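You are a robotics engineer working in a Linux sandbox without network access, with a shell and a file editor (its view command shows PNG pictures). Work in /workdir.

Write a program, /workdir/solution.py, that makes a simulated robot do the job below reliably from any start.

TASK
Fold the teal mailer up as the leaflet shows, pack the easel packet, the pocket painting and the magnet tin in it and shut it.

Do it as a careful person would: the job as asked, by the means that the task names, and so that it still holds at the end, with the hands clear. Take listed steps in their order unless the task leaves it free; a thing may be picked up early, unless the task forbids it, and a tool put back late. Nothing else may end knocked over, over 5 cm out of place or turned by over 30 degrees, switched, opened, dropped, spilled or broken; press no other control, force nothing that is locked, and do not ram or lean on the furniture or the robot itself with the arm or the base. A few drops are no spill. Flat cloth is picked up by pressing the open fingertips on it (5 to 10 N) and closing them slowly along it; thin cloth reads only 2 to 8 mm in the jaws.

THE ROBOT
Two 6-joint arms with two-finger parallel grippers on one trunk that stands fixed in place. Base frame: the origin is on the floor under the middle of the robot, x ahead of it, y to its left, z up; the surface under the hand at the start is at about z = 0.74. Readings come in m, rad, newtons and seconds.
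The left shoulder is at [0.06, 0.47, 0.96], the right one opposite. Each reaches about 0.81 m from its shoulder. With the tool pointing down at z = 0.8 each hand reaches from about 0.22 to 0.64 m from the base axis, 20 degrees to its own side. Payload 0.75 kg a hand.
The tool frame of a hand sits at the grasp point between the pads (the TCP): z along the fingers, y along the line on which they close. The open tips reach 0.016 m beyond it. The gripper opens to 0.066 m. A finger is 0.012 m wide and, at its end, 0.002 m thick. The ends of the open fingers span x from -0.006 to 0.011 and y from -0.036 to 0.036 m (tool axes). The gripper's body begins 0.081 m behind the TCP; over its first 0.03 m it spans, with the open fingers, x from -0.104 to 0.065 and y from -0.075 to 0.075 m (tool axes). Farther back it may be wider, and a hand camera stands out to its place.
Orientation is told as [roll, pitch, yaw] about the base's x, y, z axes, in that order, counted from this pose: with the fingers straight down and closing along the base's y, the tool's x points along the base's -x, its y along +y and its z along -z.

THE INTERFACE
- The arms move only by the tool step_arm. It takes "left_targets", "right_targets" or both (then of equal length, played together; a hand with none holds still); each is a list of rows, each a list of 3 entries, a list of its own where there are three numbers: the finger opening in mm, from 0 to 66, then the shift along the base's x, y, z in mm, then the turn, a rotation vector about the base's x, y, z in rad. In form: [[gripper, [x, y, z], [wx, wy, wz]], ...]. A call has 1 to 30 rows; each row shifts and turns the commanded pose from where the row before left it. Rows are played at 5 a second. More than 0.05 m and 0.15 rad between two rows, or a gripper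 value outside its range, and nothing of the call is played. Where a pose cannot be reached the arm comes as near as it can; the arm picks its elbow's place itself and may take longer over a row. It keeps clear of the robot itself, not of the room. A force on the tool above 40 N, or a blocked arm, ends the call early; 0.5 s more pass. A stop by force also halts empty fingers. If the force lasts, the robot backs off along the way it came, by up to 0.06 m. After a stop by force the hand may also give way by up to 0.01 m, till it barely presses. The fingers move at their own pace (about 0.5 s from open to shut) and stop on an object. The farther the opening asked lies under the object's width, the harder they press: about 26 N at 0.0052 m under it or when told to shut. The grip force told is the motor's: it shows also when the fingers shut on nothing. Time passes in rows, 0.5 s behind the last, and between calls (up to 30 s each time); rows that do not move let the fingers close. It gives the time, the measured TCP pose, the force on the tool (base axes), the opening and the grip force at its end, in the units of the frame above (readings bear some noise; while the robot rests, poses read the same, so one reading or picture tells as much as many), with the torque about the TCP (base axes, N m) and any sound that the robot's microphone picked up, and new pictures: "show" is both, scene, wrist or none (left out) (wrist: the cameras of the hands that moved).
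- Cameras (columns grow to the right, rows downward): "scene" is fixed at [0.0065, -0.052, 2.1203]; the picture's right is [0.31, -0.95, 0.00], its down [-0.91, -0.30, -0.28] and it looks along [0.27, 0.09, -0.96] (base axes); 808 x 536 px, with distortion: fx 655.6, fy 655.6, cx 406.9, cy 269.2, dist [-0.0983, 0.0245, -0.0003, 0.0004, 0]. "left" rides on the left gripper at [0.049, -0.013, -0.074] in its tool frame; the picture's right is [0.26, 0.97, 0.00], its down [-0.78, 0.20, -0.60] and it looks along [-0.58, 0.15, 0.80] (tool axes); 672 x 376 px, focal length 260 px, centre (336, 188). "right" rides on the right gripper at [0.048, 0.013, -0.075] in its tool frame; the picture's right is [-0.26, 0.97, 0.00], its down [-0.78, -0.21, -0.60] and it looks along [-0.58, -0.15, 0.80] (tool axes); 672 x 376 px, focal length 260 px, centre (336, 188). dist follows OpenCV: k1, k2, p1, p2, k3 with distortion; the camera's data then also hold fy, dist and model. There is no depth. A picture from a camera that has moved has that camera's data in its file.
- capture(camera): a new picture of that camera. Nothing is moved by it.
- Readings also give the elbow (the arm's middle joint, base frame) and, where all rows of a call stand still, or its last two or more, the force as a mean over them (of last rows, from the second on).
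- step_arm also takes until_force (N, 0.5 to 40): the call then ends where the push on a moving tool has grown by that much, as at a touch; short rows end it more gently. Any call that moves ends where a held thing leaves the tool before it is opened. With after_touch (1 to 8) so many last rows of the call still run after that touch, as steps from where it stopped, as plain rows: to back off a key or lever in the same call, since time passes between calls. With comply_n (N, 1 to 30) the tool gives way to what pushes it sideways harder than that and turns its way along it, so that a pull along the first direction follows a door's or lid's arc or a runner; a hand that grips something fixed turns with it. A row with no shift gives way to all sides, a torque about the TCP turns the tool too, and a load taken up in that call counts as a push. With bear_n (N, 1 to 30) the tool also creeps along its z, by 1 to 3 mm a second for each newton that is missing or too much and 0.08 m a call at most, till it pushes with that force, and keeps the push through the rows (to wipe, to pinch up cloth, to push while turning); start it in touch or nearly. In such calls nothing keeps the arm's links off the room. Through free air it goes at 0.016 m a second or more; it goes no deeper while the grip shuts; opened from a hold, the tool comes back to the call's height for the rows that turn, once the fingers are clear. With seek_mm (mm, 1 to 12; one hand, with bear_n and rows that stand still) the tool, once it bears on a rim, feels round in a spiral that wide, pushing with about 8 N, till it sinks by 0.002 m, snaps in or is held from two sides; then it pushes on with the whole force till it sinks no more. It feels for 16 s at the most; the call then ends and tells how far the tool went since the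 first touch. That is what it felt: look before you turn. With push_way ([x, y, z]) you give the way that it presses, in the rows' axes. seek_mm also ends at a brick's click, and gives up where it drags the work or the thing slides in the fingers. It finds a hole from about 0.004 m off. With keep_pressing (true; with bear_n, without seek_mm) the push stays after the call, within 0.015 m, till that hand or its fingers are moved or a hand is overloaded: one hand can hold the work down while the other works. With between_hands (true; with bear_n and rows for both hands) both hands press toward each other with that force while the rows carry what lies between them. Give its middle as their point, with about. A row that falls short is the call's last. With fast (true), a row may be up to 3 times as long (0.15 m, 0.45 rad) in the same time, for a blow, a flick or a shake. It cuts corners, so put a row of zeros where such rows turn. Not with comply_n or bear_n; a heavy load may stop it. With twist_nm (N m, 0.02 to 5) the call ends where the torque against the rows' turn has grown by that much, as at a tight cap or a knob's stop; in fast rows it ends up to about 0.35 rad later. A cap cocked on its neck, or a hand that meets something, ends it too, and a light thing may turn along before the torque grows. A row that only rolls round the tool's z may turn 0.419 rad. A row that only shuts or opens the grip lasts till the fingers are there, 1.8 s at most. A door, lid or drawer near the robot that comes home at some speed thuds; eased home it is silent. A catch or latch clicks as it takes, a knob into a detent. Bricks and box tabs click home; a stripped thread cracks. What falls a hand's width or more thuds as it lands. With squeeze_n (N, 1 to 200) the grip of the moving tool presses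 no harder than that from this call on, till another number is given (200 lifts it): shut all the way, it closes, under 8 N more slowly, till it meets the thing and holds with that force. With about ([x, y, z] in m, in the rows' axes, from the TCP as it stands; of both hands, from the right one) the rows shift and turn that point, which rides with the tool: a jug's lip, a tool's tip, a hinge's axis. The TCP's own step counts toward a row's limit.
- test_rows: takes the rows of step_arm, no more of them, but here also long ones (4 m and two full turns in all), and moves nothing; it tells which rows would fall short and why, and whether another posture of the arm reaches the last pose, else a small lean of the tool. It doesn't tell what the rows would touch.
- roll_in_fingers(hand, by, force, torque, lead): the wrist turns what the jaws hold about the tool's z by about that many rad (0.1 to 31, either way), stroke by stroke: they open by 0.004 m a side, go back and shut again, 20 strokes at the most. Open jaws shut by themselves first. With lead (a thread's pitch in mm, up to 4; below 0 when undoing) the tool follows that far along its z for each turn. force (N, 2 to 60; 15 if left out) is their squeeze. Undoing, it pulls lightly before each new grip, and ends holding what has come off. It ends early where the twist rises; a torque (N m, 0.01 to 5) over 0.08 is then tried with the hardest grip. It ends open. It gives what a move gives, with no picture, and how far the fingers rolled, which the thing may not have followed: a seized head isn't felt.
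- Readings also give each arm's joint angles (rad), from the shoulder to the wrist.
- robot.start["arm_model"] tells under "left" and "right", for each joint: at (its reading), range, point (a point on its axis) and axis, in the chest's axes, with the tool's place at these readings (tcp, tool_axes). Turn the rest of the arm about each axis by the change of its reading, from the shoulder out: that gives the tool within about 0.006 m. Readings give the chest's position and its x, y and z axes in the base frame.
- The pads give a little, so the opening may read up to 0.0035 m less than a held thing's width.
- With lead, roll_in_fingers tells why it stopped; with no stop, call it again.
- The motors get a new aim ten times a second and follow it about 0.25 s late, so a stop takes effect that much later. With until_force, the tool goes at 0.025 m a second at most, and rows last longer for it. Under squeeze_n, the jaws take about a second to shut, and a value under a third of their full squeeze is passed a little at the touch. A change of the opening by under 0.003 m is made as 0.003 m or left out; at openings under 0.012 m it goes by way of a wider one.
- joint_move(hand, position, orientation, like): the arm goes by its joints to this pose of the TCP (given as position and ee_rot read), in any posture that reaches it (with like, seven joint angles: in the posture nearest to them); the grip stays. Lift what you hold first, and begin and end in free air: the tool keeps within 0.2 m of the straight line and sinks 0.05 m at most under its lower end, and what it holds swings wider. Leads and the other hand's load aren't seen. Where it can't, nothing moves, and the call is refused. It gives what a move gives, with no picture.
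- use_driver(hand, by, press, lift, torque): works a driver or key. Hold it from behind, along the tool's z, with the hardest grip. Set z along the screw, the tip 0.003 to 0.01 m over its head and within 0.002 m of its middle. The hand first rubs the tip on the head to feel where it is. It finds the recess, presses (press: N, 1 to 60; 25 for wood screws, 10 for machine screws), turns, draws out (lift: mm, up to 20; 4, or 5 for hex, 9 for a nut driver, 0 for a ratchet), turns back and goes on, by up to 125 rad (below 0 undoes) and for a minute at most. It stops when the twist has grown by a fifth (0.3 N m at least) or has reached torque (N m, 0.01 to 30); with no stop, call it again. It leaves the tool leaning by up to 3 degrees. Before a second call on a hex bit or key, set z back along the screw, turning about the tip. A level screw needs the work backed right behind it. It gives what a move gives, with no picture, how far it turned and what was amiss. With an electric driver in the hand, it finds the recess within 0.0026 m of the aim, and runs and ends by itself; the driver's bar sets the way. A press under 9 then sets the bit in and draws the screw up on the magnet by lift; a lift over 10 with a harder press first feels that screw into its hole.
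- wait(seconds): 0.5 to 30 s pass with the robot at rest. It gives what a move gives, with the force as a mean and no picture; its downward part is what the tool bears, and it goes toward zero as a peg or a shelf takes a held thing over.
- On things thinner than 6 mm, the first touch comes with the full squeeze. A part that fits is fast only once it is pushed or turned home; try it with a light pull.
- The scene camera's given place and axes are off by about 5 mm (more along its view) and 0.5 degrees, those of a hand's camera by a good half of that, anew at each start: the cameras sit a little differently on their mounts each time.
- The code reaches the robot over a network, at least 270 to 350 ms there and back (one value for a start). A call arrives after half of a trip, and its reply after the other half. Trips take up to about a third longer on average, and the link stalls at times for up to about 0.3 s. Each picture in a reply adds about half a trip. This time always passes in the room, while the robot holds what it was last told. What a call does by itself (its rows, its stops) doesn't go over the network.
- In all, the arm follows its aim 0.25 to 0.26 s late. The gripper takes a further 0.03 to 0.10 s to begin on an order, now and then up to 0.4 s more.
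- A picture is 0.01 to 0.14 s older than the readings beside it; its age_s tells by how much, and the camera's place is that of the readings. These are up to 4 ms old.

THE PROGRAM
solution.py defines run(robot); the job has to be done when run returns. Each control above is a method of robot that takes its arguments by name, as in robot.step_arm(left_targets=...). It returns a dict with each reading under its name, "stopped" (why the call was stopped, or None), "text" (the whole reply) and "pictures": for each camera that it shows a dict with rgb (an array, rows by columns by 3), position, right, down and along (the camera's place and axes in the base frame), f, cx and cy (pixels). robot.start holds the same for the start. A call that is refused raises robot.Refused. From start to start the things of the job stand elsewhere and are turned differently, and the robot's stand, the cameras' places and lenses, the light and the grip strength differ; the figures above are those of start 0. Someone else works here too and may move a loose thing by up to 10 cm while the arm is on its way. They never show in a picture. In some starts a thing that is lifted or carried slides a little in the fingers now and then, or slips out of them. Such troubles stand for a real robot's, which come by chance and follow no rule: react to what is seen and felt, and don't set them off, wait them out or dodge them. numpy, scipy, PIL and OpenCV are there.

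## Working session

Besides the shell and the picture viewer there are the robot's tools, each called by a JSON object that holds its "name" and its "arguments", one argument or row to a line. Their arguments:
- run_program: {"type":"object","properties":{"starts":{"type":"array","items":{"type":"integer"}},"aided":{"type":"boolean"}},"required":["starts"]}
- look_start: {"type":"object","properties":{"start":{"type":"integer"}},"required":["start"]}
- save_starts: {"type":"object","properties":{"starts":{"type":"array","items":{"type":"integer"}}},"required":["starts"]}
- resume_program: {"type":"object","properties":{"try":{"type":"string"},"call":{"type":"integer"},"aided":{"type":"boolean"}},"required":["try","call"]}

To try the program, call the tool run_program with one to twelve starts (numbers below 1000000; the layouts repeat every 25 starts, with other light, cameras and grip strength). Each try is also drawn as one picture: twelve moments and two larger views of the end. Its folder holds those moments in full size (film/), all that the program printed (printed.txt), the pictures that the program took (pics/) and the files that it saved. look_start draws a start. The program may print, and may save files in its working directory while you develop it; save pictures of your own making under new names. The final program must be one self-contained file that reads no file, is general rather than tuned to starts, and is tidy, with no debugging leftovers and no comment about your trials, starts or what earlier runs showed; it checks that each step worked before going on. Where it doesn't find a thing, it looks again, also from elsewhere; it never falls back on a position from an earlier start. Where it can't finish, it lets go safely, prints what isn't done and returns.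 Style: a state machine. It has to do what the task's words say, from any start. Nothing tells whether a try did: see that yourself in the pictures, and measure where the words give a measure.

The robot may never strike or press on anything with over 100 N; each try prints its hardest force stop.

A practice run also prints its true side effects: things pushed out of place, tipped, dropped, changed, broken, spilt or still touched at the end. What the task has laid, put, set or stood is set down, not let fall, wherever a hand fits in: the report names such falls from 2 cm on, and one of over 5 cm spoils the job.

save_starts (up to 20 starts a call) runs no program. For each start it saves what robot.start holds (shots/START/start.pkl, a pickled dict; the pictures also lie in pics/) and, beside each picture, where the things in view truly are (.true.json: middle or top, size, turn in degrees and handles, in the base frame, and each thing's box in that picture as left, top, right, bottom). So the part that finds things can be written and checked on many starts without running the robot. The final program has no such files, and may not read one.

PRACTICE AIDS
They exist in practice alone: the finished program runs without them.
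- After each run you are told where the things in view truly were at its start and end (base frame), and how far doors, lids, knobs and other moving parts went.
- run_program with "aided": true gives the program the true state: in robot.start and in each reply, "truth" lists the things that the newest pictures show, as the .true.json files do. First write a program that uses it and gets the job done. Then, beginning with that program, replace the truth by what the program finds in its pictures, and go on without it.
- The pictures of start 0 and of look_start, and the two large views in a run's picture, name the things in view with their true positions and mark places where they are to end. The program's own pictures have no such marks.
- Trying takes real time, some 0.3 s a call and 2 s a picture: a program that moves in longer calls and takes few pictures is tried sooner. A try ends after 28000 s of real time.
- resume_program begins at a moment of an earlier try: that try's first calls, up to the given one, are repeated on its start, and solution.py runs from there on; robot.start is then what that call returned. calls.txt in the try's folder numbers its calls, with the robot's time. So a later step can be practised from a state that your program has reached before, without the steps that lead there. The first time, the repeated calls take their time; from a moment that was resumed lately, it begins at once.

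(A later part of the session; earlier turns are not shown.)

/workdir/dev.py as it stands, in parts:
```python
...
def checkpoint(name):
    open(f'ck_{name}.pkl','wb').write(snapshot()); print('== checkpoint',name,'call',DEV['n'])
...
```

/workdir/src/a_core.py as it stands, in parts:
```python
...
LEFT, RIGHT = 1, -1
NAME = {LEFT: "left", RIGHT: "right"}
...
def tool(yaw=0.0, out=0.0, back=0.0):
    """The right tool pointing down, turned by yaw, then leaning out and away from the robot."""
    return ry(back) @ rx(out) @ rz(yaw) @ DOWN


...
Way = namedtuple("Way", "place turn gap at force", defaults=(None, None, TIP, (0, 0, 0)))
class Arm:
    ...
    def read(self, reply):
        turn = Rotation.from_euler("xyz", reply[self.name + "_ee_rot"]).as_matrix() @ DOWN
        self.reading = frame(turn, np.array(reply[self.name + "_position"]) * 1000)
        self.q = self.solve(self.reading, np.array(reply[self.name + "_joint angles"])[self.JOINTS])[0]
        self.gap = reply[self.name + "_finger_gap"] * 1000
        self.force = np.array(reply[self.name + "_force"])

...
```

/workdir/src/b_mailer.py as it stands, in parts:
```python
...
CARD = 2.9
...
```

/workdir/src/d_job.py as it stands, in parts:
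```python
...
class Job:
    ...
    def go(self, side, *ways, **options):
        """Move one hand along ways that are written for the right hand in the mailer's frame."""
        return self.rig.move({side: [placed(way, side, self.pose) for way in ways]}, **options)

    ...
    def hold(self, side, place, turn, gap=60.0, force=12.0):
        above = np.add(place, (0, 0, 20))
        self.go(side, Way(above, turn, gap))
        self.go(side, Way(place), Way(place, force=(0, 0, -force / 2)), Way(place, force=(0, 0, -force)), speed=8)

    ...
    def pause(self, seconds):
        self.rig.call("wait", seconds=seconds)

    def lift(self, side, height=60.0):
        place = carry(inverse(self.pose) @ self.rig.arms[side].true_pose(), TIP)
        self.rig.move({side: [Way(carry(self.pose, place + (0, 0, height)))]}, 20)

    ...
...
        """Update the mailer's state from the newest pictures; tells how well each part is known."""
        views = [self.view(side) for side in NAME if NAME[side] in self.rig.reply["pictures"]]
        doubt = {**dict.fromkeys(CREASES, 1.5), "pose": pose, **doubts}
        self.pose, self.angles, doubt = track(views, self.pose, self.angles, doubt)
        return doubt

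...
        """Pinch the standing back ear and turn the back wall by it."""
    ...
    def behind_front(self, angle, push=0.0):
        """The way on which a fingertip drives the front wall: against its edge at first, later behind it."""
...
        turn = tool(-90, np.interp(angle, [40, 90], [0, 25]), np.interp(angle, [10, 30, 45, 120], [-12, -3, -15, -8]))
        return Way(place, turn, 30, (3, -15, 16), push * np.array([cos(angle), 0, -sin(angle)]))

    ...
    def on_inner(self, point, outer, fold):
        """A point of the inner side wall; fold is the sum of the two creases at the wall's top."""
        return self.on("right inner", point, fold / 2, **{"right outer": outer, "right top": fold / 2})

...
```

```bash
cd /workdir && cat src/d_job.py && cat e.py && cat dev.py
```

```text
# --------------------------------------------------------------------- job

MIRROR = np.diag([1.0, -1.0, 1.0])
TCP = (0.0, 0.0, 0.0)
PARK = Way((330, -300, 960), tool(45, 5), OPEN, TCP)
SURVEY = [((300, -150, 900), tool(-10, 15)), ((370, -140, 850), tool(20, 45)), ((320, -220, 855), tool(75, 0, -10)),
          ((420, -90, 870), tool(95, 25, 15)), ((480, -230, 915), tool(125, 20)), ((400, -130, 885), tool(175, 25, -10))]


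def placed(way, side, pose=np.eye(4)):
    """A way that is written for the right hand in some frame, for either hand in the base frame."""
    mirror = MIRROR if side == LEFT else np.eye(3)
    turn = pose[:3, :3] @ mirror
    return Way(None if way.place is None else turn @ way.place + pose[:3, 3],
               None if way.turn is None else turn @ way.turn @ mirror, way.gap, mirror @ way.at, turn @ way.force)


class Job:
    def __init__(self, robot):
        self.rig = Rig(robot)
        self.pose = None
        self.angles = dict.fromkeys(PANELS, 0.0)

    def go(self, side, *ways, **options):
        """Move one hand along ways that are written for the right hand in the mailer's frame."""
        return self.rig.move({side: [placed(way, side, self.pose) for way in ways]}, **options)

    def view(self, side):
        return View(self.rig.reply["pictures"][NAME[side]], self.rig.arms[side])

    def survey(self):
        sightings = []
        for side in NAME:
            way = placed(PARK, side)
            self.rig.jump(side, frame(way.turn, way.place))
        for side in NAME:
            for place, turn in SURVEY:
                shift = np.zeros(3) if self.pose is None else (self.pose[:3, 3] - [335, 0, BOARD_Z]) * 0.4
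                self.rig.move({side: [placed(Way(place, turn, OPEN, TCP), side, frame(origin=shift))]}, 45, "wrist")
                view = self.view(side)
                guess = search_blank(view)
                fit = None if guess is None else fit_blank(view, guess)
                if fit:
                    self.pose = guess
                    sightings.append((view, *fit))
            self.rig.move({side: [placed(PARK, side)]}, 45)
        self.pose, miss = calibrate(sightings, self.pose)
        print("calib", len(sightings), miss, self.pose[:3, 3], yaw_of(self.pose))

    def on(self, panel, point, angle=None, **others):
        """Where a point of the flat blank lies in the mailer's frame when its panel has this angle."""
        angles = {**self.angles, **others}
        if angle is not None:
            angles[panel] = angle
        return carry(panel_poses(np.eye(4), angles)[panel], point)

    def park(self, side):
        self.rig.move({side: [placed(PARK, side)]}, 45)

    def hold(self, side, place, turn, gap=60.0, force=12.0):
        above = np.add(place, (0, 0, 20))
        self.go(side, Way(above, turn, gap))
        self.go(side, Way(place), Way(place, force=(0, 0, -force / 2)), Way(place, force=(0, 0, -force)), speed=8)

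    def lift_edge(self, side, panel, edge, turn, angle=40.0, gap=30.0, push=5.5):
        """Raise a flat panel by pressing one fingertip against its edge."""
        edge, corner = np.array([*edge, 1.0]), (3, -gap / 2, 16)
        axis = np.array([*PANELS[panel].axis, 0])
        inward, down = np.cross(axis, [0, 0, 1]), np.array([0, 0, -1.0])
        self.go(side, Way(edge - 8 * inward - 15 * down, turn, gap, corner))
        self.go(side, Way(edge - 8 * inward, at=corner), Way(edge - 8 * inward, at=corner, force=3 * down), speed=6)
        self.go(side, Way(edge, at=corner, force=3 * down + 2 * inward),
                Way(edge, at=corner, force=3 * down + push * inward), speed=3)
        arc = []
        for a in np.linspace(0, angle, 9):
            place = self.on(panel, edge, a)
            arc.append(Way(place, spin(axis * np.radians(max(0, a - 10) * 0.6)) @ turn, at=corner,
                           force=push * (self.on(panel, edge + inward, a) - place)))
        self.go(side, *arc, speed=5, show="wrist")
        self.go(side, Way(self.on(panel, edge - 12 * inward, angle), gap=60, at=corner), speed=6)

    def fork(self, panel, point, angles, heading, gap=5.0):
        """The way to a point of a panel with a finger on each side of it, pointing about along heading."""
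        pose = panel_poses(np.eye(4), {**self.angles, **angles})[panel]
        across = pose[:3, 2]
        along = unit(heading - across * (across @ heading))
        return Way(carry(pose, (*point, CARD / 2)), np.c_[np.cross(across, along), across, along], gap)

    def arc(self, panel, point, first, last, turn, **way):
        """Ways that follow a point of a panel from one angle to another; turn gives the tool's turn at each."""
        angles = np.linspace(first, last, int(abs(last - first) / 9) + 2)
        return [Way(self.on(panel, point, angle), turn(angle), **way) for angle in angles]

    def pause(self, seconds):
        self.rig.call("wait", seconds=seconds)

    def lift(self, side, height=60.0):
        place = carry(inverse(self.pose) @ self.rig.arms[side].true_pose(), TIP)
        self.rig.move({side: [Way(carry(self.pose, place + (0, 0, height)))]}, 20)

    def fold_back_ear(self, side):
        ear, point, finger = "right back ear", (85, -123, 0), (3, -20, 16)

        def turn(angle):
            return tool(0, np.interp(angle, [60, 150], [40, 32]))

        self.go(side, Way((85, -148, 25), turn(0), 40, finger), Way((85, -146, 3), at=finger), speed=15)
        self.go(side, *self.arc(ear, point, 4, 155, turn, at=finger), speed=7, show="wrist")
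        self.pause(3)
        self.go(side, *self.arc(ear, point, 155, 60, turn, at=finger)[::2], Way((85, -130, 80), at=finger), show="wrist")

    def look(self, pose=5.0, **doubts):
        """Update the mailer's state from the newest pictures; tells how well each part is known."""
        views = [self.view(side) for side in NAME if NAME[side] in self.rig.reply["pictures"]]
        doubt = {**dict.fromkeys(CREASES, 1.5), "pose": pose, **doubts}
        self.pose, self.angles, doubt = track(views, self.pose, self.angles, doubt)
        return doubt

    def swing_back(self, side, target, lean, yaw=0.0, point=(78, -119)):
        """Pinch the standing back ear and turn the back wall by it."""
        def grip(wall, gap, rise=0.0):
            turn = tool(yaw, 0, lean - wall + self.angles["back"])
            place = self.on("right back ear", (*point, CARD / 2), 90, back=wall)
            return Way(place - rise * turn[:, 2], turn, gap, (3, 0, 11))

        self.go(side, grip(self.angles["back"], 50, 60), show="wrist")
        self.look(back=4)
        first = self.angles["back"]
        self.go(side, grip(first, 50), speed=15)
        self.go(side, grip(first, 0))
        self.go(side, *[grip(wall, 0) for wall in np.linspace(first, target, 12)], speed=7, show="wrist")
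        return grip

    def raise_back(self, side):
        for _ in range(3):
            first = self.angles["back"]
            lean = min(15, 5 + first / 2, 42 - first)
            target = min(88, first + lean + 47)
            grip = self.swing_back(side, target, lean)
            self.pause(3)
            rest = 0.6 * (target - 20)
            self.go(side, *[grip(wall, 0) for wall in np.linspace(target, rest, 4)], speed=10)
            self.go(side, grip(rest, 50))
            self.go(side, grip(rest, 50, 60), Way((60, -130, 110), tool(0, 20, -10)), show="wrist")
            self.angles["back"] = rest
            self.look(back=8, lid=4)
            if self.angles["back"] > 35:
                return
        raise Trouble("the back wall does not stay up")

    def both(self, *ways, pose=None, **options):
        pose = self.pose if pose is None else pose
        return self.rig.move({side: [placed(way, side, pose) for way in ways] for side in NAME}, **options)

    def behind_front(self, angle, push=0.0):
        """The way on which a fingertip drives the front wall: against its edge at first, later behind it."""
        place = self.on("front", (np.interp(angle, [45, 100], [-123, -109]), -42, 1), angle)
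        turn = tool(-90, np.interp(angle, [40, 90], [0, 25]), np.interp(angle, [10, 30, 45, 120], [-12, -3, -15, -8]))
        return Way(place, turn, 30, (3, -15, 16), push * np.array([cos(angle), 0, -sin(angle)]))

    def raise_front(self, side):
        way, down = self.behind_front(0), np.array([0, 0, -3.0])
        before = way._replace(place=way.place - (8, 0, 0))
        self.hold(-side, (3, -30, CARD), tool(-90, 15), 60, 18)
        self.go(side, before._replace(place=before.place + (0, 0, 15)))
        self.go(side, before, before._replace(force=down), speed=6)
        self.go(side, way._replace(force=down + (2, 0, 0)), way._replace(force=down + (5, 0, 0)), way._replace(force=down + (8, 0, 0)), speed=3)
        self.go(side, self.behind_front(0, 8))
        self.go(side, *[self.behind_front(angle, 8) for angle in range(2, 31, 2)], speed=6)
        self.go(side, *[self.behind_front(angle, np.interp(angle, [30, 60], [8, 3])) for angle in range(32, 61, 3)], speed=6)
        self.go(side, *map(self.behind_front, range(68, 101, 8)), speed=10)
        self.pause(1)
        self.go(side, *map(self.behind_front, (80, 60)), Way((-105, -45, 45)), Way((-95, -70, 110), tool(-30, 10, 5)), show="wrist")
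        self.angles["front"] = 50
        self.look(front=25)

    def crease_front(self, side, angle=148):
        self.hold(-side, (38, -30, CARD), tool(-90, 15), 24, 16)
        self.go(side, self.behind_front(45)._replace(place=(-130, -42, 60)), self.behind_front(45)._replace(place=(-120, -42, 32)))
        self.go(side, *map(self.behind_front, np.linspace(75, angle, 10)), speed=10, show="wrist")
        self.pause(3)
        self.pause(4)
        self.go(side, *map(self.behind_front, np.linspace(140, 65, 5)), Way((-85, -60, 100)), Way((-50, -150, 100), tool(10, 15, 10)), show="wrist")
        self.angles["front"] = 90
        self.look(front=15, **{"left front ear": 10, "right front ear": 10})

    def fold_front_ear(self, side):
        ear, point = "right front ear", (-63, -125, -3.5)

        def turn(angle):
            return tool(0, np.interp(angle, [20, 70], [0, 25]), np.interp(angle, [20, 70, 120], [-25, 0, 11]))

        self.go(side, Way((-110, -140, 90), turn(0), 0), Way((-92, -122, 12)))
        self.go(side, *self.arc(ear, point, -25, 162, turn), speed=7, show="wrist")
        self.pause(3)
        self.go(side, *self.arc(ear, point, 162, 60, turn)[::2], Way((-20, -140, 100), tool(0, 15, 10), 60), show="wrist")
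        self.angles[NAME[side] + " front ear"] = 90
        self.look(front=4, **{NAME[side] + " front ear": 36})

    def on_inner(self, point, outer, fold):
        """A point of the inner side wall; fold is the sum of the two creases at the wall's top."""
        return self.on("right inner", point, fold / 2, **{"right outer": outer, "right top": fold / 2})

    def engage(self, side, way, inward):
        """Set a fingertip on the board and slide it against a flat panel's edge."""
        inward, down = np.array(inward), np.array([0, 0, -3.0])
        before = way._replace(place=way.place - 8 * inward)
        self.go(side, before._replace(place=before.place + (0, 0, 15)))
        self.go(side, before, before._replace(force=down), speed=6)
        self.go(side, *[way._replace(force=down + push * inward) for push in (2, 5, 8)], speed=3)
        self.go(side, way._replace(force=8 * inward))

    def raise_side(self, side):
        def way(angle):
            outer = np.interp(angle, [60, 140], [0, 85])
            place = self.on_inner((0, np.interp(angle, [50, 100], [-231.8, -218]), 1), outer, angle - outer)
            push = np.interp(angle, [30, 70], [8, 0]) * np.array([0, cos(angle), -sin(angle)])
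            return Way(place, tool(0, np.interp(angle, [10, 30, 50, 100], [12, 3, 15, 30])), 30, (3, -15, 16), push)

        self.engage(side, way(0)._replace(force=(0, 0, 0)), (0, 1, 0))
        self.go(side, *map(way, range(2, 31, 2)), speed=6)
        self.go(side, *map(way, range(32, 61, 4)), speed=6)
        self.go(side, *map(way, range(65, 101, 5)), speed=12)
        self.go(side, *map(way, range(105, 141, 5)), speed=12, show="wrist")
        self.pause(2)
        self.go(side, way(120), way(100), Way((0, -205, 95), gap=66), Way((0, -215, 150), tool(0, 15)), show="wrist")
        name = NAME[side]
        self.angles.update({name + " outer": 45, name + " top": 10, name + " inner": 10})
        self.look(**{name + " outer": 20, name + " inner": 10})

    def roll_side(self, side):
        name = NAME[side]
        first, bent = self.angles[name + " outer"] - 8, self.angles[name + " top"] + self.angles[name + " inner"]

        def way(outer, fold):
            place = self.on_inner((-10, -214, 0), outer, fold)
            lean = np.interp(fold, [40, 68, 92, 170], [40, 35, 17, 0])
            gap = OPEN if fold < 90 else min(OPEN, (place[1] + 90.5) / cos(lean))
            return Way(place, tool(180, lean, -8), gap, (3, -gap / 2, 16))

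        self.go(side, way(first, bent)._replace(place=(-10, -215, 150)), way(first, bent))
        self.go(side, *[way(*state) for state in np.linspace((first, bent), (90, 60), 8)], speed=12, show="wrist")
        for fold in (90, 120, 150, 180):
            self.go(side, *[way(90, f) for f in np.linspace(fold - 25, fold, 6)], speed=8, show="wrist")
        self.go(side, Way(None, gap=0), show="wrist")
def experiment(job):
    job.angles.update({'front':78,'left front ear':100,'right front ear':75})
    job.go(LEFT,Way((0,-230,90),tool(0,12)))
    job.raise_side(LEFT)
    checkpoint('ls')
    job.lift(RIGHT,100); job.go(RIGHT,Way((0,-230,100),tool(0,12)))
    job.go(LEFT,Way((0,-40,160),tool(-90,5),40))
    job.hold(LEFT,(0,-25,CARD),tool(-90,10),50,16)
    job.raise_side(RIGHT)
    checkpoint('rs')


# ======================= development harness (not part of the final program)
import pickle, base64, zlib, traceback, sys
np.set_printoptions(suppress=True,linewidth=220,precision=1)
SH={'front wall':'F','back wall':'B','lid':'Lid','tuck flap':'T','left outer wall':'LO','left wall top':'LT','left inner wall':'LI','right outer wall':'RO','right wall top':'RT','right inner wall':'RI','left front ear':'LFe','left back ear':'LBe','right front ear':'RFe','right back ear':'RBe','left lid wing':'LW','right lid wing':'RW'}
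DEV={'n':0,'log':[],'job':None,'quiet':False}
def I3(v): return '('+','.join(str(int(round(x))) for x in v)+')'
def truth_line(r):
    o=''
    for t in r.get('truth',[]):
        if t['name']=='teal mailer': o=f"M{I3(np.array(t['centre'][:2])*1000)}y{t['yaw']+90:.0f}"+(f" TILT{t['tilt']} " if t['tilt'] else ' ')+o
        if 'now' in t and abs(t['now']-DEV.setdefault('last',{}).get(t['name'],0))>1.4: o+=f"{SH[t['name'][12:]]}={t['now']:.0f} "; DEV['last'][t['name']]=t['now']
    return o
_call=Rig.call
def dev_call(self,control,**a):
    DEV['n']+=1
    r=_call(self,control,**a); job=DEV['job']; s=''
    P=np.eye(4) if job.pose is None else inverse(job.pose)
    for side,arm in self.arms.items():
        if arm.name+'_targets' in a or a.get('hand')==arm.name:
            p=carry(P@arm.true_pose(),TIP); s+=f" {arm.name[0]}{I3(p)} e{I3(p-carry(P@arm.true_pose(arm.aimed),TIP))} F{I3(arm.force)} g{arm.gap:.1f}"
    ex=[l for l in r['text'].split('\n') if not l.startswith(('left_','right_','time','chest','left joints','right joints','stops so','picture')) and l.strip()]
    if not DEV['quiet'] or r['stopped']: print(DEV['n'],f"t{r['time']:.0f}"+s,'|',truth_line(r),ex or '')
    DEV['log'].append(dict(n=DEV['n'],control=control,args=a,reply=r,state=snapshot()))
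    return r
Rig.call=dev_call
AB={k:''.join(w[0].upper() for w in k.split()) for k in CREASES}; AB.update(lid='Lid',flap='T')
_look=Job.look
def dev_look(self,*a,**k):
    if DEV.get('dry'): return dict.fromkeys(CREASES+['pose'],0.5)
    d=_look(self,*a,**k)
    print('   see',self.pose[:2,3],f"y{yaw_of(self.pose):.1f}",*[f"{AB[c]}={self.angles[c]:.0f}"+(f"~{d[c]:.0f}" if d[c]>2 else '') for c in CREASES if abs(self.angles[c])>3 or c in k])
    return d
Job.look=dev_look
def snapshot():
    job=DEV['job']
    return pickle.dumps(dict(n=DEV['n'],job={k:v for k,v in job.__dict__.items() if k!='rig'},arms={k:v.__dict__ for k,v in job.rig.arms.items()}))
def checkpoint(name):
    open(f'ck_{name}.pkl','wb').write(snapshot()); print('== checkpoint',name,'call',DEV['n'])
def wait(t): DEV['job'].rig.call('wait',seconds=t)
def run(robot):
    if STATE is None: job=Job(robot)
    else:
        st=pickle.loads(zlib.decompress(base64.b64decode(STATE))); job=Job.__new__(Job); job.__dict__.update(st['job']); DEV['n']=st['n']
        job.rig=Rig.__new__(Rig); job.rig.robot=robot; job.rig.reply=robot.start; job.rig.arms={}
        for k,d in st['arms'].items():
            job.rig.arms[k]=Arm.__new__(Arm); job.rig.arms[k].__dict__.update(d)
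    DEV['job']=job
    try: experiment(job)
    except Exception: print(traceback.format_exc()[-900:])
    pickle.dump(DEV['log'],open('log.pkl','wb'))
    if not DEV.get('dry'): print(' '*2000+'\n.')
def truth(name):
    if DEV.get("dry"): return 50
    for t in DEV['job'].rig.reply.get('truth',[]):
        if SH.get(t['name'][12:])==name: return t['now']
def tip(side,at=TIP):
    job=DEV['job']; return carry(inverse(job.pose)@job.rig.arms[side].true_pose(),at)
```

```bash
cd /workdir && cat src/c_vision.py
```

```text
# ----------------------------------------------------------------- cameras

class View:
    """A picture of a hand's camera, with the arm's state when it was taken."""

    def __init__(self, picture, arm):
        self.arm, self.q, self.gap = arm, arm.q, arm.gap
        self.rgb, self.f = picture["rgb"], picture["f"]
        self.centre = np.array([picture["cx"], picture["cy"]]) - 0.5
        axes = spin(spin_of(np.array([picture[key] for key in ("right", "down", "along")]).T))
        self.mount = inverse(arm.reading) @ frame(axes, np.array(picture["position"]) * 1000)

    def pose(self, errors=None):
        errors = self.arm.errors if errors is None else errors
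        return self.arm.true_pose(self.q, errors) @ self.mount @ nudge(errors[12:])

    def pixels(self, points):
        """The pixels of points that are given in the camera's frame."""
        return points[..., :2] / np.maximum(points[..., 2:], 1.0) * self.f + self.centre

    def smooth(self):
        return cv2.GaussianBlur(self.rgb.astype(np.float32), (0, 0), 0.7)


def sample(image, pixels):
    pixels = np.clip(pixels, -9, 9999).astype(np.float32)
    return cv2.remap(image, pixels[..., 0], pixels[..., 1], cv2.INTER_LINEAR)


def is_teal(rgb):
    red, green, blue = rgb[..., 0], rgb[..., 1], rgb[..., 2]
    return np.minimum(green, blue * 1.25) - red > 0.09 * (red + green + blue + 15)


def is_wood(rgb):
    red, green, blue = rgb[..., 0], rgb[..., 1], rgb[..., 2]
    return (red - blue > 0.07 * (red + green + blue + 15)) & (red > 55)


def blank_edges(step=3.0):
    """Points along the flat blank's outline and its outward normals there."""
    points, normals = [], []
    for a, b in zip(BLANK, np.roll(BLANK, -1, 0)):
        length, along = np.linalg.norm(b - a), unit(b - a)
        for distance in np.arange(2.5, length - 2.5, step) if length > 8 else ():
            points.append(a + along * distance)
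            normals.append((along[1], -along[0], 0))
    return np.array(points), np.array(normals)


def search_blank(view):
    """Where the flat blank roughly lies in a view, by trying all places and turns."""
    cell, corner = 5.0, np.array([-200.0, -700.0])
    x, y = np.meshgrid(np.arange(240) * cell + corner[0], np.arange(280) * cell + corner[1], indexing="ij")
    rgb = sample(view.smooth(), view.pixels(carry(inverse(view.pose()), np.dstack([x, y, 0 * x + BOARD_Z]))))
    votes = is_teal(rgb).astype(np.float32) - is_wood(rgb)
    best = (0.0, None)
    for yaw in range(-30, 31, 2):
        shape = np.zeros((131, 131), np.float32)
        outline = BLANK @ rz(yaw)[:2, :2].T / cell + 65
        cv2.fillPoly(shape, [np.round(outline[:, ::-1] * 16).astype(np.int32)], 1.0, shift=4)
        _, score, _, (column, row) = cv2.minMaxLoc(cv2.matchTemplate(votes, shape / shape.sum(), cv2.TM_CCORR))
        if score > best[0]:
            best = (score, frame(rz(yaw), [*(corner + cell * (np.array([row, column]) + 65)), BOARD_Z]))
    return best[1] if best[0] > 0.15 else None


def fit_blank(view, guess):
    """The camera's pose in the flat blank's frame and a weight matrix for it, or None."""
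    points, normals = blank_edges()
    image, camera = view.smooth(), inverse(guess) @ view.pose()
    for reach in (20, 14, 8, 4, 3):
        facing = ((camera[:2, 3] - points) * normals[:, :2]).sum(1) > 0
        edge = np.c_[points, np.where(facing, 0, CARD)]
        seen = carry(inverse(camera), edge)
        pixels = view.pixels(seen)
        along = unit(view.pixels(carry(inverse(camera), edge + np.cross([0, 0, 0.1], normals))) - pixels)
        across = np.c_[-along[:, 1], along[:, 0]]
        offsets = np.arange(-reach - 5, reach + 5.1, 0.5)
        rgb = sample(image, pixels[:, None] + across[:, None] * offsets[:, None])
        teal, wood, slope = is_teal(rgb), is_wood(rgb), np.gradient(rgb[..., 0], axis=1)
        score = slope[:, 10:-10] * (teal[:, :-20] | teal[:, 5:-15]) * (wood[:, 15:-5] & wood[:, 18:-2])
        found = np.flatnonzero((score.max(1) > 3) & (seen[:, 2] > 30))
        if len(found) < 80:
            return None
        near = score[found].argmax(1)[:, None] + np.arange(7, 14)
        weight = np.maximum(slope[found[:, None], near], 0) ** 2
        hits = pixels[found] + across[found] * ((offsets[near] * weight).sum(1) / weight.sum(1))[:, None]

        def misses(six):
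            moved = view.pixels(carry(inverse(nudge(six)), seen[found]))
            return np.r_[((moved - hits) * across[found]).sum(1), six * reach * np.repeat([0.01, 0.035], 3)]

        fit = least_squares(misses, np.zeros(6), loss="cauchy", f_scale=max(0.4, reach / 6), max_nfev=15)
        camera = camera @ nudge(fit.x)
    if np.mean(abs(fit.fun) < 0.6) < 0.75:
        return None
    spread = np.linalg.inv(fit.jac.T @ fit.jac) * 0.25 + np.diag(np.repeat([0.3, 0.1], 3) ** 2)
    return camera, np.linalg.cholesky(np.linalg.inv(spread)).T


FINGER_EDGES = np.array([[(14.1, 14.7, -12.9), (8.3, 2.1, 16.3)], [(7.4, 0, 16), (-1.4, 0, 16)],
                         [(-1.4, 0, 16), (-18.3, 4.7, -30.3)]])


def fit_fingers(views):
    """A function that tells how badly a camera mount error fits the open fingers' outline."""
    view = views[0]
    image = cv2.GaussianBlur(np.percentile([v.rgb[..., 1] for v in views], 80, axis=0).astype(np.float32), (0, 0), 1)
    runs = np.repeat(FINGER_EDGES[:, 1] - FINGER_EDGES[:, 0], 10, 0)
    points = np.repeat(FINGER_EDGES[:, 0], 10, 0) + runs * np.tile(np.linspace(0.1, 0.9, 10), 3)[:, None]
    points = points + [0, view.gap / 2, 0]
    points, runs = np.r_[points, points * [1, -1, 1]], np.r_[runs, runs * [-1, 1, -1]]

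    def project(six, what=points):
        return view.pixels(carry(inverse(view.mount @ nudge(six)), what))

    def misses(six):
        return ((project(six) - hits) * across).sum(1)

    shift = np.zeros(3)
    for reach in (25, 16, 8, 4, 3):
        six = np.r_[shift, 0, 0, 0]
        along = unit(project(six, points + runs * 0.01) - project(six))
        across, offsets = np.c_[-along[:, 1], along[:, 0]], np.arange(-reach, reach, 0.25)
        slope = np.gradient(np.log(sample(image, project(six)[:, None] + across[:, None] * offsets[:, None]) + 60), axis=1)
        hits = project(six) + across * offsets[slope.argmax(1)][:, None]
        shift = least_squares(lambda s: misses(np.r_[s, 0, 0, 0]), shift, loss="cauchy", f_scale=reach / 4).x
    return misses


def calibrate(sightings, pose):
    """Fit both arms' errors and the blank's pose to (view, camera pose, weight) triples."""
    arms = {view.arm.side: view.arm for view, _, _ in sightings}
    fingers = {side: fit_fingers([v for v, _, _ in sightings if v.arm.side == side]) for side in arms}
    spread = np.array([0.7, 0.4, 0.4, 2, 2, 4, 2, 2, 2, 0.25, 0.25, 0.25, 3, 3, 3, 0.25, 0.25, 0.25])

    def unpack(x):
        return pose @ nudge([x[0], x[1], 0, 0, 0, x[2]]), dict(zip(arms, x[3:].reshape(-1, 18) * spread))

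    def misses(x):
        blank, errors = unpack(x)
        parts = [share * weight @ nudge_of(inverse(blank @ camera) @ view.pose(errors[view.arm.side]))
                 for share, (view, camera, weight) in zip(trust, sightings)]
        return np.concatenate(parts + [fingers[side](errors[side][12:]) * 0.3 for side in arms] + [x[3:]])

    x, trust = np.zeros(3 + 18 * len(arms)), np.ones(len(sightings))
    for _ in range(3):
        fit = least_squares(misses, x, x_scale=100.0, max_nfev=4)
        x, off = fit.x, np.linalg.norm(fit.fun[:6 * len(trust)].reshape(-1, 6), axis=1) / trust
        trust = np.minimum(1.0, 6.0 / off)
    blank, errors = unpack(x)
    for side, arm in arms.items():
        arm.errors = errors[side]
    return blank, np.median(off)


# ------------------------------------------------- tracking the folded card

def map_panels():
    """An image of the flat blank, 2 pixels a mm, that holds each panel's number."""
    image = np.full((1300, 1300), -1, np.float32)
    for index, panel in enumerate(PANELS.values()):
        cv2.fillPoly(image, [np.round((panel.outline * 2 + 650) * 16).astype(np.int32)], index, shift=4)
    return image


def trace_rims(step=4.0):
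    """Points round each panel: its number, the point, the outward normal and whether the card is cut there."""
    rims = []
    for index, (name, panel) in enumerate(PANELS.items()):
        joined = [i for i, other in enumerate(PANELS) if other == panel.parent or PANELS[other].parent == name]
        for a, b in zip(panel.outline, np.roll(panel.outline, -1, 0)):
            length, along = np.linalg.norm(b - a), unit(b - a)
            for distance in np.arange(2.5, length - 2, step):
                point, normal = a + along * distance, np.array([along[1], -along[0]])
                column, row = ((point + normal) * 2 + 650.5).astype(int)
                cut = PANEL_MAP[row, column] not in joined
                rims.append((index, [*(point + normal * (0 if cut else 1)), 0], [*normal, 0], cut))
    return [np.array(column) for column in zip(*rims)]


def hangs_on(name, other):
    return name is not None and (name == other or hangs_on(PANELS[name].parent, other))


PANEL_MAP = map_panels()
RIMS = trace_rims()
CREASES = list(PANELS)[1:]
MOVED_BY = np.array([[hangs_on(name, crease) for crease in CREASES] for name in PANELS])


class Sight:
    """Compares a view with the mailer's model."""

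    def __init__(self, view):
        self.view, self.camera, self.image = view, view.pose(), view.smooth()
        self.votes = is_teal(self.image).astype(np.float32) - is_wood(self.image)
        self.plain = abs(cv2.blur(self.votes, (5, 5))) > 0.9

    def pixels(self, points):
        return self.view.pixels(carry(inverse(self.camera), points))

    def first_card(self, poses, points):
        """How far beyond each point the ray to it first meets a panel."""
        eye = self.camera[:3, 3]
        starts = np.einsum("pj,pjk->pk", eye - poses[:, :3, 3], poses[:, :3, :3])[:, None]
        rays = unit(points - eye) @ poses[:, :3, :3]
        reach = (CARD * (starts[..., 2] > 0) - starts[..., 2]) / (rays[..., 2] + 1e-9)
        met = (starts + rays * reach[..., None])[..., :2] * 2 + 650.5
        column, row = np.moveaxis(np.clip(met, 0, 1299).astype(int), -1, 0)
        inside = (PANEL_MAP[row, column] == np.arange(len(poses))[:, None]) & (reach > 0)
        return np.where(inside, reach, np.inf).min(0) - np.linalg.norm(points - eye, axis=1)

    def edges(self, poses, reach):
        """The rim points where teal should end: panel, point, direction across and offset found (or nan)."""
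        index, points, normals, cut = (np.concatenate([column, column]) for column in RIMS)
        turns, face = poses[index, :3, :3], np.repeat([1, -1], len(index) // 2)[:, None]
        points = np.einsum("nij,nj->ni", turns, points + (face > 0) * [0, 0, CARD]) + poses[index, :3, 3]
        normals, faces = np.einsum("nij,nj->ni", turns, normals), turns[:, :, 2] * face
        sight, runs, pixels = unit(self.camera[:3, 3] - points), np.cross(faces, normals), self.pixels(points)
        strip = cut & ((sight * normals).sum(1) > 0.45)
        keep = np.flatnonzero((strip | ((sight * faces).sum(1) > 0)) & (abs(pixels - self.view.centre) < self.view.centre - 4).all(1))
        outward = 4 * unit(np.cross(runs, sight))[keep]
        keep = keep[(self.first_card(poses, points[keep]) > -2) & np.isfinite(self.first_card(poses, points[keep] - outward))
                    & (strip[keep] | np.isinf(self.first_card(poses, points[keep] + outward)))]
        if not len(keep):
            return index[keep], points[keep], pixels[keep], np.zeros(0)
        along = unit(self.pixels(points + 0.1 * runs) - pixels)[keep]
        across = np.c_[-along[:, 1], along[:, 0]]
        return index[keep], points[keep], across, teal_ends(self.image, pixels[keep], across, reach)

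    def score(self, poses):
        """How well the panels cover what is teal, and how many of their edges are found or plainly missing."""
        shape = np.zeros(self.votes.shape, np.uint8)
        for pose, panel in zip(poses, PANELS.values()):
            corners = self.pixels(carry(pose, np.insert(panel.outline, 2, CARD / 2, axis=1)))
            cv2.fillPoly(shape, [np.clip(corners, -9999, 9999).round().astype(np.int32)], 1)
        _, points, _, offsets = self.edges(poses, 3)
        cells, found = self.pixels(points).astype(int), np.isfinite(offsets)
        missing = ~found & self.plain[cells[:, 1], cells[:, 0]]
        found, missing = (len(np.unique(cells[which] // 5 @ [1, 1000])) for which in (found, missing))
        return (self.votes * shape).sum() / 30 + found - missing

    def equations(self, poses, reach):
        """The edges' offsets, and how they change with the mailer's x, y, yaw and crease angles."""
        index, points, across, offsets = self.edges(poses, reach)
        found = np.isfinite(offsets)
        index, points, across = index[found], points[found], across[found]
        moves = [np.tile(axis, (len(points), 1)) for axis in poses[0, :3, :2].T]
        moves.append(np.radians(np.cross([0, 0, 1], points - poses[0, :3, 3])))
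        for k, (pose, crease) in enumerate(zip(poses[1:], CREASES)):
            axis, pivot = pose[:3, :2] @ PANELS[crease].axis, carry(pose, [*PANELS[crease].pivot, CARD / 2])
            moves.append(np.radians(np.cross(axis, points - pivot)) * MOVED_BY[index, k, None])
        return ((self.pixels(points + 0.1 * np.array(moves)) - self.pixels(points)) * across).sum(2).T * 10, offsets[found]


def teal_ends(image, pixels, across, reach):
    """How far from each pixel teal turns into wood or cut card, or nan."""
    offsets = np.arange(-reach - 3, reach + 3.1, 0.5)
    rgb = sample(image, pixels[:, None] + across[:, None] * offsets[:, None])
    slope = np.gradient(rgb[..., 0] - 0.35 * rgb[..., 1], axis=1)
    teal, wood = is_teal(rgb), is_wood(rgb)
    score = slope[:, 6:-6] * (teal[:, :-12] | teal[:, 2:-10]) * (wood[:, 8:-4] | wood[:, 11:-1])
    near = score.argmax(1)[:, None] + np.arange(3, 10)
    weight = np.maximum(np.take_along_axis(slope, near, 1), 1e-3) ** 2
    return np.where(score.max(1) > 2, (offsets[near] * weight).sum(1) / weight.sum(1), np.nan)


def stacked(pose, angles):
    return np.array(list(panel_poses(pose, angles).values()))


def track(views, pose, angles, doubt):
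    """Fit the mailer's pose and crease angles; doubt holds how far off "pose" (mm) and each crease may be."""
    sights, angles = [Sight(view) for view in views], dict(angles)
    spread = np.array([doubt["pose"], doubt["pose"], doubt["pose"] / 3] + [doubt[crease] for crease in CREASES])
    change = np.zeros(len(spread))

    def state(change):
        return (pose @ nudge([*change[:2], 0, 0, 0, change[2]]),
                {crease: angles[crease] + step for crease, step in zip(CREASES, change[3:])})

    def refine(reaches):
        for reach in reaches:
            poses = stacked(*state(change))
            jac, offsets = map(np.concatenate, zip(*[sight.equations(poses, reach) for sight in sights]))
            step = np.zeros(len(change))
            for _ in range(5):
                weighted = jac.T * 0.2 / (1 + ((offsets - jac @ step) / (reach / 3)) ** 2)
                known = weighted @ jac + np.diag(spread ** -2.0)
                step = np.linalg.solve(known, weighted @ offsets - change / spread ** 2)
            change[:] += step
        return np.sqrt(np.diag(np.linalg.inv(known)))

    strides = np.repeat([1.5, 0.5, 2.5], [2, 1, len(CREASES)])
    for scale in (2.5, 1.0):
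        for k in np.flatnonzero(spread > 2 * strides):
            count = int(scale * spread[k] / strides[k])
            trials = change + np.outer(np.arange(-count, count + 1) * strides[k], np.eye(len(change))[k])
            change = max(trials, key=lambda trial: sum(sight.score(stacked(*state(trial))) for sight in sights)
                         - 2 * (trial[k] / spread[k]) ** 2)
        left = refine((8, 5, 3))
    return (*state(change), {"pose": left[:2].max(), **dict(zip(CREASES, left[3:]))})
```

```bash
cd /workdir && cat dry.py d.sh build.py p.sh pv.py && ls runs | tail -15
```

```text
# kinematic dry run of solution.py (built with a STATE): reach + clearances per move
import sys,os
exec(open('/workdir/solution.py').read())
def boxpts(x,y,z,st=7):
    g=[np.linspace(a,b,max(2,int(abs(b-a)/st)+1)) for a,b in (x,y,z)]
    P=np.stack(np.meshgrid(*g,indexing='ij'),-1); m=np.zeros(P.shape[:3],bool); m[[0,-1]]=1; m[:,[0,-1]]=1; m[:,:,[0,-1]]=1
    return P[m]
def parts(side,gap):
    f=[]
    for z in np.arange(-10,-71,-5.):
        x0=np.interp(z,[-70,-55,-50,16],[-20,-20,-27,-1.4]); x1=np.interp(z,[-70,-55,-45,-33,16],[20,20,28,18,7.5])
        o=np.interp(z,[-70,-50,-29,16],[25,25,19.5,2]); i=np.interp(z,[-50,16],[6.5,0])
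        f+=[(x,s*(gap/2+y),z) for x in np.linspace(x0,x1,5) for y in (i,(i+o)/2,o) for s in (1,-1)]
    return dict(fing=np.array(f),**BODY[side])
BODY={s:dict(rail=boxpts((-28,28),(-75,75),(-98,-72)),d405=boxpts((-115,-60),(-24,24),(-138,-92)),cam=boxpts((40,65),(-s*13-18,-s*13+18),(-95,-70)),wrist=boxpts((-30,30),(-30,30),(-220,-98),12)) for s in (1,-1)}
def panel_dist(P,pose,outline):
    L=carry(inverse(pose),P); a=outline; b=np.roll(a,-1,0); d=b-a
    t=np.clip(((L[:,None,:2]-a)*d).sum(2)/(d*d).sum(1),0,1); e=np.linalg.norm(L[:,None,:2]-a-t[...,None]*d,axis=2).min(1)
    x,y=L[:,:1],L[:,1:2]; ins=(((a[:,1]>y)!=(b[:,1]>y))&(x<d[:,0]*(y-a[:,1])/(d[:,1]+1e-9)+a[:,0])).sum(1)%2==1
    return np.hypot(np.where(ins,0,e),np.maximum(abs(L[:,2]-1.45)-1.45,0)).min()
def dry_move(self,ways,speed=32.,show='none',**o):
    job=DEV['job']; C={s:self.arms[s].course(ways[s],speed) for s in ways}; n=max(map(len,C.values())); near={}; Q={s:[] for s in C}
    def note(k,d,lim):
        if d<lim: near[k]=min(near.get(k,99),round(float(d)))
    seq=DEV.pop('seq',None) or [job.angles]
    if list(ways)==[LEFT]: seq=[{**job.angles,**{k.replace('right','left'):v for k,v in a.items() if v!=job.angles[k]}} for a in seq]
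    for i in range(n):
        PP=panel_poses(job.pose,seq[min(len(seq)-1,int((i+.5)/n*len(seq)))])
        for s in C: self.arms[s].row(*C[s][min(i,len(C[s])-1)]); self.arms[s].q=self.arms[s].aimed; self.arms[s].gap=self.arms[s].gap_aimed; Q[s].append(self.arms[s].q)
        G={s:{k:carry(a.true_pose(),v) for k,v in parts(s,a.gap_aimed).items()} for s,a in self.arms.items()}
        from scipy.spatial import cKDTree
        note('hands',cKDTree(np.vstack(list(G[1].values()))).query(np.vstack(list(G[-1].values())))[0].min(),35)
        for s in C:
            for k,P in G[s].items():
                note(k+'/board',P[:,2].min()-BOARD_Z,8 if k=='fing' else 20); note(k+'/plate',np.maximum(P[:,0]-178,P[:,2]-836).min(),15)
                for name,p in PANELS.items():
                    if name not in DEV.get('skip',()): note(k+'/'+name,panel_dist(P,PP[name],p.outline),3 if k=='fing' else 10)
    DEV['n']+=1
    note('WRIST%',100*min(q[4] for s in C for q in Q[s]),33); note('ELBOW%',100*min(q[2] for s in C for q in Q[s]),55)
    print(DEV['n'],n,*[f"{NAME[s][0]}{carry(inverse(job.pose)@self.arms[s].true_pose(),TIP).round()} el{min(q[2] for q in Q[s]):.2f} wr{min(q[4] for q in Q[s]):.2f}-{max(q[4] for q in Q[s]):.2f} ro{Q[s][-1][5]:.1f}" for s in C],near or '')
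    return self.reply
_on=Job.on
def dry_on(self,panel,point,angle=None,**o):
    DEV.setdefault('seq',[]).append({**self.angles,**o,**({} if angle is None else {panel:angle})}); return _on(self,panel,point,angle,**o)
Job.on=dry_on
def dry_call(self,c,**a):
    for arm in self.arms.values(): arm.q=arm.aimed
    return self.reply
Rig.move=dry_move; Rig.call=dry_call; DEV['dry']=True
def checkpoint(n): print('==',n)
class R: start=pickle.load(open('/workdir/shots/22/start.pkl','rb'))
if __name__=='__main__':
    os.chdir('/tmp'); run(R)
#!/bin/bash
python build.py e.py $1 $2 && python dry.py | grep -v 'ro-\?[0-9.]* $' | cut -c1-230
# build.py exp.py [run_number checkpoint|call]  -> solution.py ;  build.py  -> final
import sys,glob,base64,zlib,pickle
def state(run,ck):
    d=glob.glob(f'runs/{run}*'); assert len(d)==1,d
    if ck.isdigit(): b=[e['state'] for e in pickle.load(open(d[0]+'/log.pkl','rb')) if e['n']==int(ck)][0]
    else: b=open(f'{d[0]}/ck_{ck}.pkl','rb').read()
    print('resume',d[0][5:],'call',pickle.loads(b)['n']); return b
if __name__=='__main__':
    src=''.join(open(f).read() for f in sorted(glob.glob('src/*.py')))
    if len(sys.argv)>1:
        st=base64.b64encode(zlib.compress(state(*sys.argv[2:4]))).decode() if len(sys.argv)>2 else None
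        src+=open('dev.py').read()+f'STATE={st!r}\n'+open(sys.argv[1]).read()
    compile(src,'solution.py','exec'); open('solution.py','w').write(src)
#!/bin/bash
d=$(ls -d runs/${1:-}* | tail -1); echo $d; grep -v '^\s*$' $d/printed.txt | grep -v '^\.$' | cut -c1-${2:-190}
# pv.py run call[:cam] ... -> v/a.png
import sys,pickle,glob,cv2,numpy as np
f=glob.glob(f'/workdir/runs/{sys.argv[1]}*/log.pkl')[0]; L={e['n']:e for e in pickle.load(open(f,'rb'))}
ims=[]
for a in sys.argv[2:]:
    n,*c=a.split(':'); P=L[int(n)]['reply']['pictures']
    for k in P:
        if c and k[0] not in c[0]: continue
        im=P[k]['rgb'].copy()
        if len(c)>1:
            x,y,w=map(int,c[1].split(',')); h=w*376//672; im=im[max(0,y-h//2):y+h//2,max(0,x-w//2):x+w//2]
        im=cv2.resize(im,(672,376),interpolation=cv2.INTER_CUBIC); cv2.putText(im,f'{n} {k}',(5,18),0,.6,(255,0,0),2); ims.append(im)
if len(ims)%2 and len(ims)>1: ims.append(ims[0]*0)
out=ims[0] if len(ims)==1 else np.vstack([np.hstack(ims[i:i+2]) for i in range(0,len(ims),2)])
cv2.imwrite('/workdir/v/a.png',out[...,::-1])
017_start22
018_start22
019_start22
020_start22
021_start22
022_start22
023_start22
024_start22
025_start22
026_start22
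027_start22
028_start22
029_start22
030_start22
031_start22
```

```bash
cd /workdir && ./p.sh 031 200; ls runs/031_start22 runs/031_start22/film
```

```text
runs/031_start22
103 t276 l(0,231,90) e(0,1,0) F(5,-3,-2) g60.0 | M(416,-16)y0 RFe=75 F=78 RBe=89 B=39 LFe=100 LBe=91  
104 t277 l(-1,226,15) e(-1,1,-4) F(1,0,2) g29.9 | M(416,-16)y0  
105 t279 l(3,223,8) e(3,-2,4) F(1,0,14) g29.3 | M(416,-16)y0  
106 t281 l(3,216,3) e(3,-1,-1) F(0,9,4) g30.9 | M(416,-16)y0  
107 t282 l(3,216,3) e(3,-1,-1) F(0,10,3) g31.4 | M(416,-16)y0  
108 t286 l(3,207,36) e(3,0,-2) F(-2,9,2) g30.9 | M(416,-16)y0 LI=15 LT=15  
109 t288 l(-2,180,65) e(-2,-2,-1) F(0,-1,-2) g29.9 | M(416,-16)y0 LI=1 LT=-0  
110 t290 l(2,120,114) e(2,1,-1) F(-4,3,2) g29.9 | M(416,-16)y0  
111 t293 l(0,38,119) e(0,1,0) F(-4,5,0) g29.9 | M(416,-16)y0  
112 t296 | M(416,-16)y0  
113 t299 l(1,214,148) e(1,-1,-2) F(0,0,-4) g65.9 | M(416,-16)y0  
   see [418.2 -18.4] y-0.2 F=78 B=37 LFE=100 LBE=91 LO=-2 LT=10 LI=-7~5 RFE=75 RBE=90
== checkpoint ls call 113
114 t302 r(0,-38,103) e(1,2,-2) F(1,0,-3) g39.7 | M(415,-18)y0  
115 t305 r(1,-230,98) e(1,0,-2) F(4,2,-2) g39.7 | M(415,-18)y0  
116 t309 l(-1,42,160) e(-1,2,0) F(-6,7,-2) g39.9 | M(415,-18)y0  
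117 t311 l(-1,26,19) e(-1,1,-4) F(-1,0,2) g49.9 | M(415,-18)y0  
118 t312 l(0,26,3) e(0,1,1) F(0,-2,20) g49.7 | M(415,-18)y0  
119 t314 r(0,-224,15) e(0,1,-4) F(1,0,2) g29.7 | M(415,-18)y0  
120 t316 r(0,-224,4) e(0,1,0) F(-2,-2,17) g29.8 | M(415,-18)y0  
121 t318 r(2,-219,4) e(2,-2,0) F(-6,-14,9) g31.1 | M(415,-18)y0  
122 t319 r(2,-219,4) e(2,-2,0) F(-6,-14,6) g31.2 | M(415,-18)y0  
123 t322 r(3,-212,32) e(3,-4,-5) F(-6,-14,4) g31.2 | M(415,-18)y0 RI=14 RT=12  
124 t325 r(3,-185,66) e(3,-3,1) F(-5,-5,3) g30.1 | M(415,-18)y0 RI=52 RT=10  
125 t327 r(3,-118,114) e(3,2,-2) F(-3,-2,1) g29.7 | M(415,-18)y0 RO=5 RI=28 RT=-1  
126 t330 r(3,-38,117) e(3,0,-2) F(-5,-4,0) g29.7 | M(415,-18)y0  
127 t333 | M(415,-18)y0  
128 t336 r(2,-215,149) e(2,0,-1) F(1,-1,-2) g65.7 | M(415,-18)y0  
   see [416.5 -22.6] y-0.2 F=78 B=38 LFE=100 LBE=91 LT=10 LI=-7 RFE=75 RBE=90 RO=6~2 RT=10 RI=17~4
== checkpoint rs call 128
runs/031_start22:
calls.txt
ck_ls.pkl
ck_rs.pkl
film
film.png
log.pkl
pics
printed.txt
solution.py

runs/031_start22/film:
00_200s.png
01_212s.png
02_226s.png
03_239s.png
04_253s.png
05_267s.png
06_267s.png
07_282s.png
08_299s.png
09_316s.png
10_333s.png
11_336s.png
```

View /workdir/runs/031_start22/film.png

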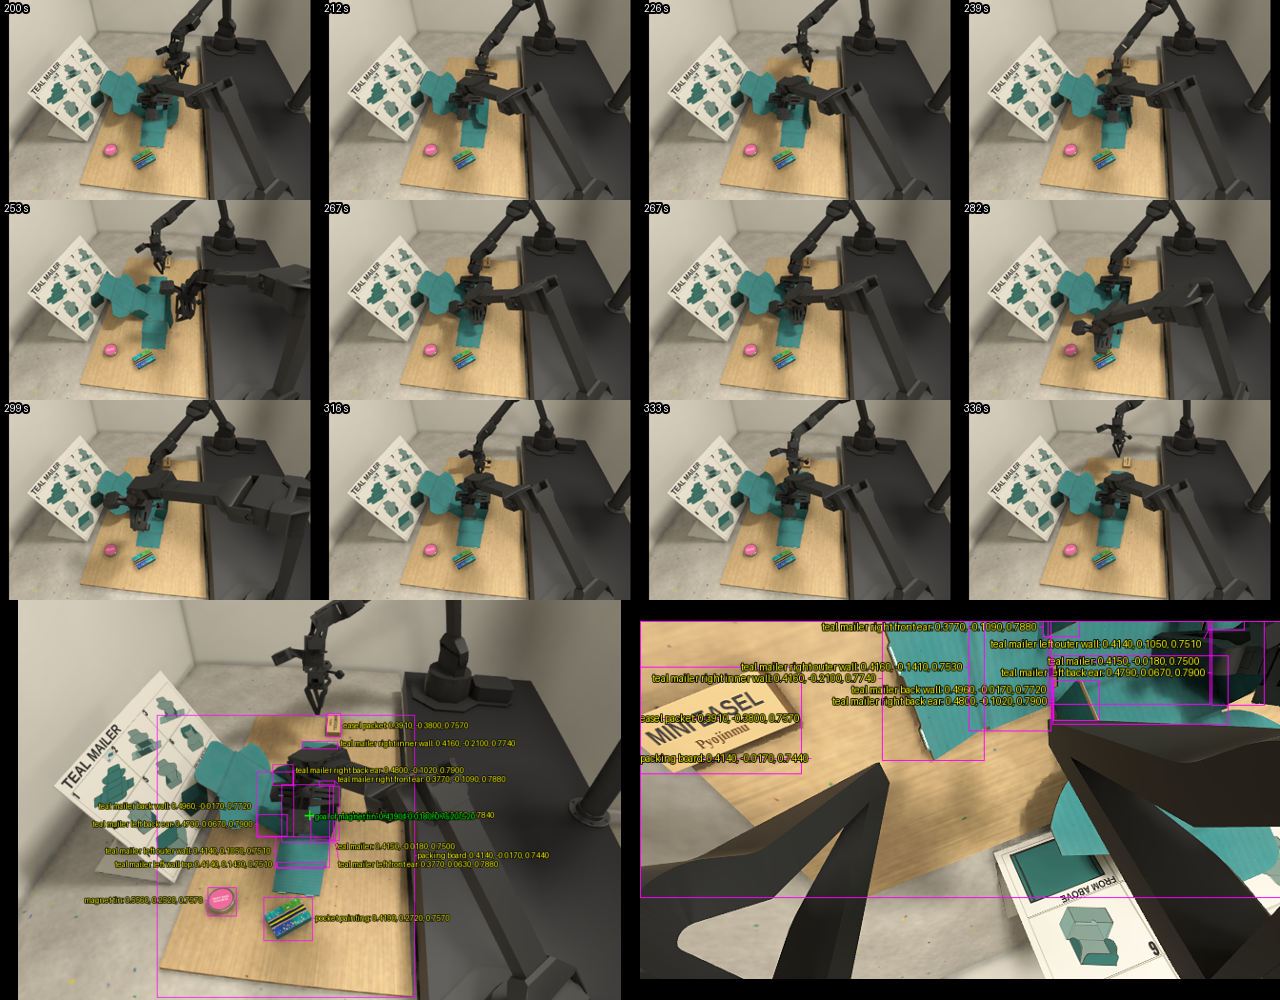

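```bash
cd /workdir
python - <<'E'
import re
s=open('src/d_job.py').read()
s=s.replace('''    def roll_side(self, side):''','''    def scoop_side(self, side):
        name = NAME[side]
        fold = self.angles[name + " top"] + self.angles[name + " inner"]

        def way(outer, fold):
            return Way(self.on_inner((0, -218, 0), outer, fold), tool(0, np.interp(outer, [10, 70], [40, 30])), 40, (3, -20, 16))

        self.go(side, way(0, 0)._replace(place=(0, -246, 60)), way(0, 0)._replace(place=(0, -240, 4)), speed=15)
        self.go(side, way(0, 4), *[way(outer, fold + 8) for outer in range(0, 71, 7)], speed=12)
        self.pause(2)
        self.go(side, way(45, fold), way(15, fold), Way((0, -230, 70), gap=66), Way((0, -215, 150), tool(0, 15)), show="wrist")
        self.angles[name + " outer"] = 35
        self.look(**{name + " outer": 20, name + " inner": 10})

    def right_front(self, side):
        self.go(side, self.behind_front(60)._replace(place=(-100, -42, 95)), self.behind_front(60)._replace(place=(-95, -42, 50)))
        self.go(side, *map(self.behind_front, (70, 80, 93)), speed=8)
        self.pause(1)
        self.go(side, *map(self.behind_front, (80, 72)), Way((-65, -50, 110)), Way((-50, -150, 150), tool(10, 15, 10)), show="wrist")
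        self.look(front=6)

    def hold_back(self, side):
        grip = self.swing_back(side, 90, 47 - self.angles["back"], point=(99, -111))
        self.go(side, grip(90, 0)._replace(force=(0, 0, -10)), show="wrist")
        self.angles["back"] = 90

    def roll_side(self, side):''')
open('src/d_job.py','w').write(s)
E
cat > e.py <<'E'
def experiment(job):
    job.angles.update({'right top':0,'right inner':28,'left top':0,'left inner':0})
    job.lift(LEFT,100); job.go(LEFT,Way((0,-25,100),tool(0,0),40))
    job.hold(LEFT,(0,-25,CARD),tool(0,0),40,14)
    job.scoop_side(RIGHT)
    checkpoint('scoop')
    job.lift(LEFT,100); job.go(LEFT,Way((30,-30,100),tool(-90,15),24))
    job.hold(LEFT,(30,-30,CARD),tool(-90,15),24,12)
    job.go(RIGHT,Way((-90,-120,140),tool(-45,15)))
    job.right_front(RIGHT)
    job.lift(LEFT,100)
    job.go(RIGHT,Way((-10,-215,160),tool(90,20)),Way((-10,-215,160),tool(180,30,-8)))
    checkpoint('front')
    job.hold_back(LEFT)
    checkpoint('held')
    job.roll_side(RIGHT)
E
./d.sh 031 rs
```

```text
resume 031_start22 call 128
130 14 l[  0.  25. 100.] el0.47 wr1.30-1.63 ro0.9 {'ELBOW%': 47}
== scoop
136 6 l[ -0.  25. 103.] el0.46 wr1.41-1.64 ro0.9 {'ELBOW%': 46}
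137 14 l[ 30.  30. 100.] el0.46 wr1.22-1.64 ro2.3 {'ELBOW%': 46}
139 5 l[30. 30.  3.] el0.98 wr1.01-1.04 ro2.3 {'rail/left front ear': 9, 'rail/left back ear': 8}
142 7 r[-37. -42.  61.] el1.75 wr0.44-0.61 ro2.1 {'d405/right inner': 7}
Traceback (most recent call last):
  File "<string>", line 952, in run
  File "<string>", line 974, in experiment
  File "<string>", line 657, in go
  File "/workdir/dry.py", line 22, in dry_move
    job=DEV['job']; C={s:self.arms[s].course(ways[s],speed) for s in ways}; n=max(map(len,C.values())); near={}; Q={s:[] for s in C}
                         ~~~~~~~~~~~~~~~~~~~^^^^^^^^^^^^^^^
  File "<string>", line 200, in course
  File "<string>", line 183, in joints_for
Trouble: a pose is out of the right arm's reach
```

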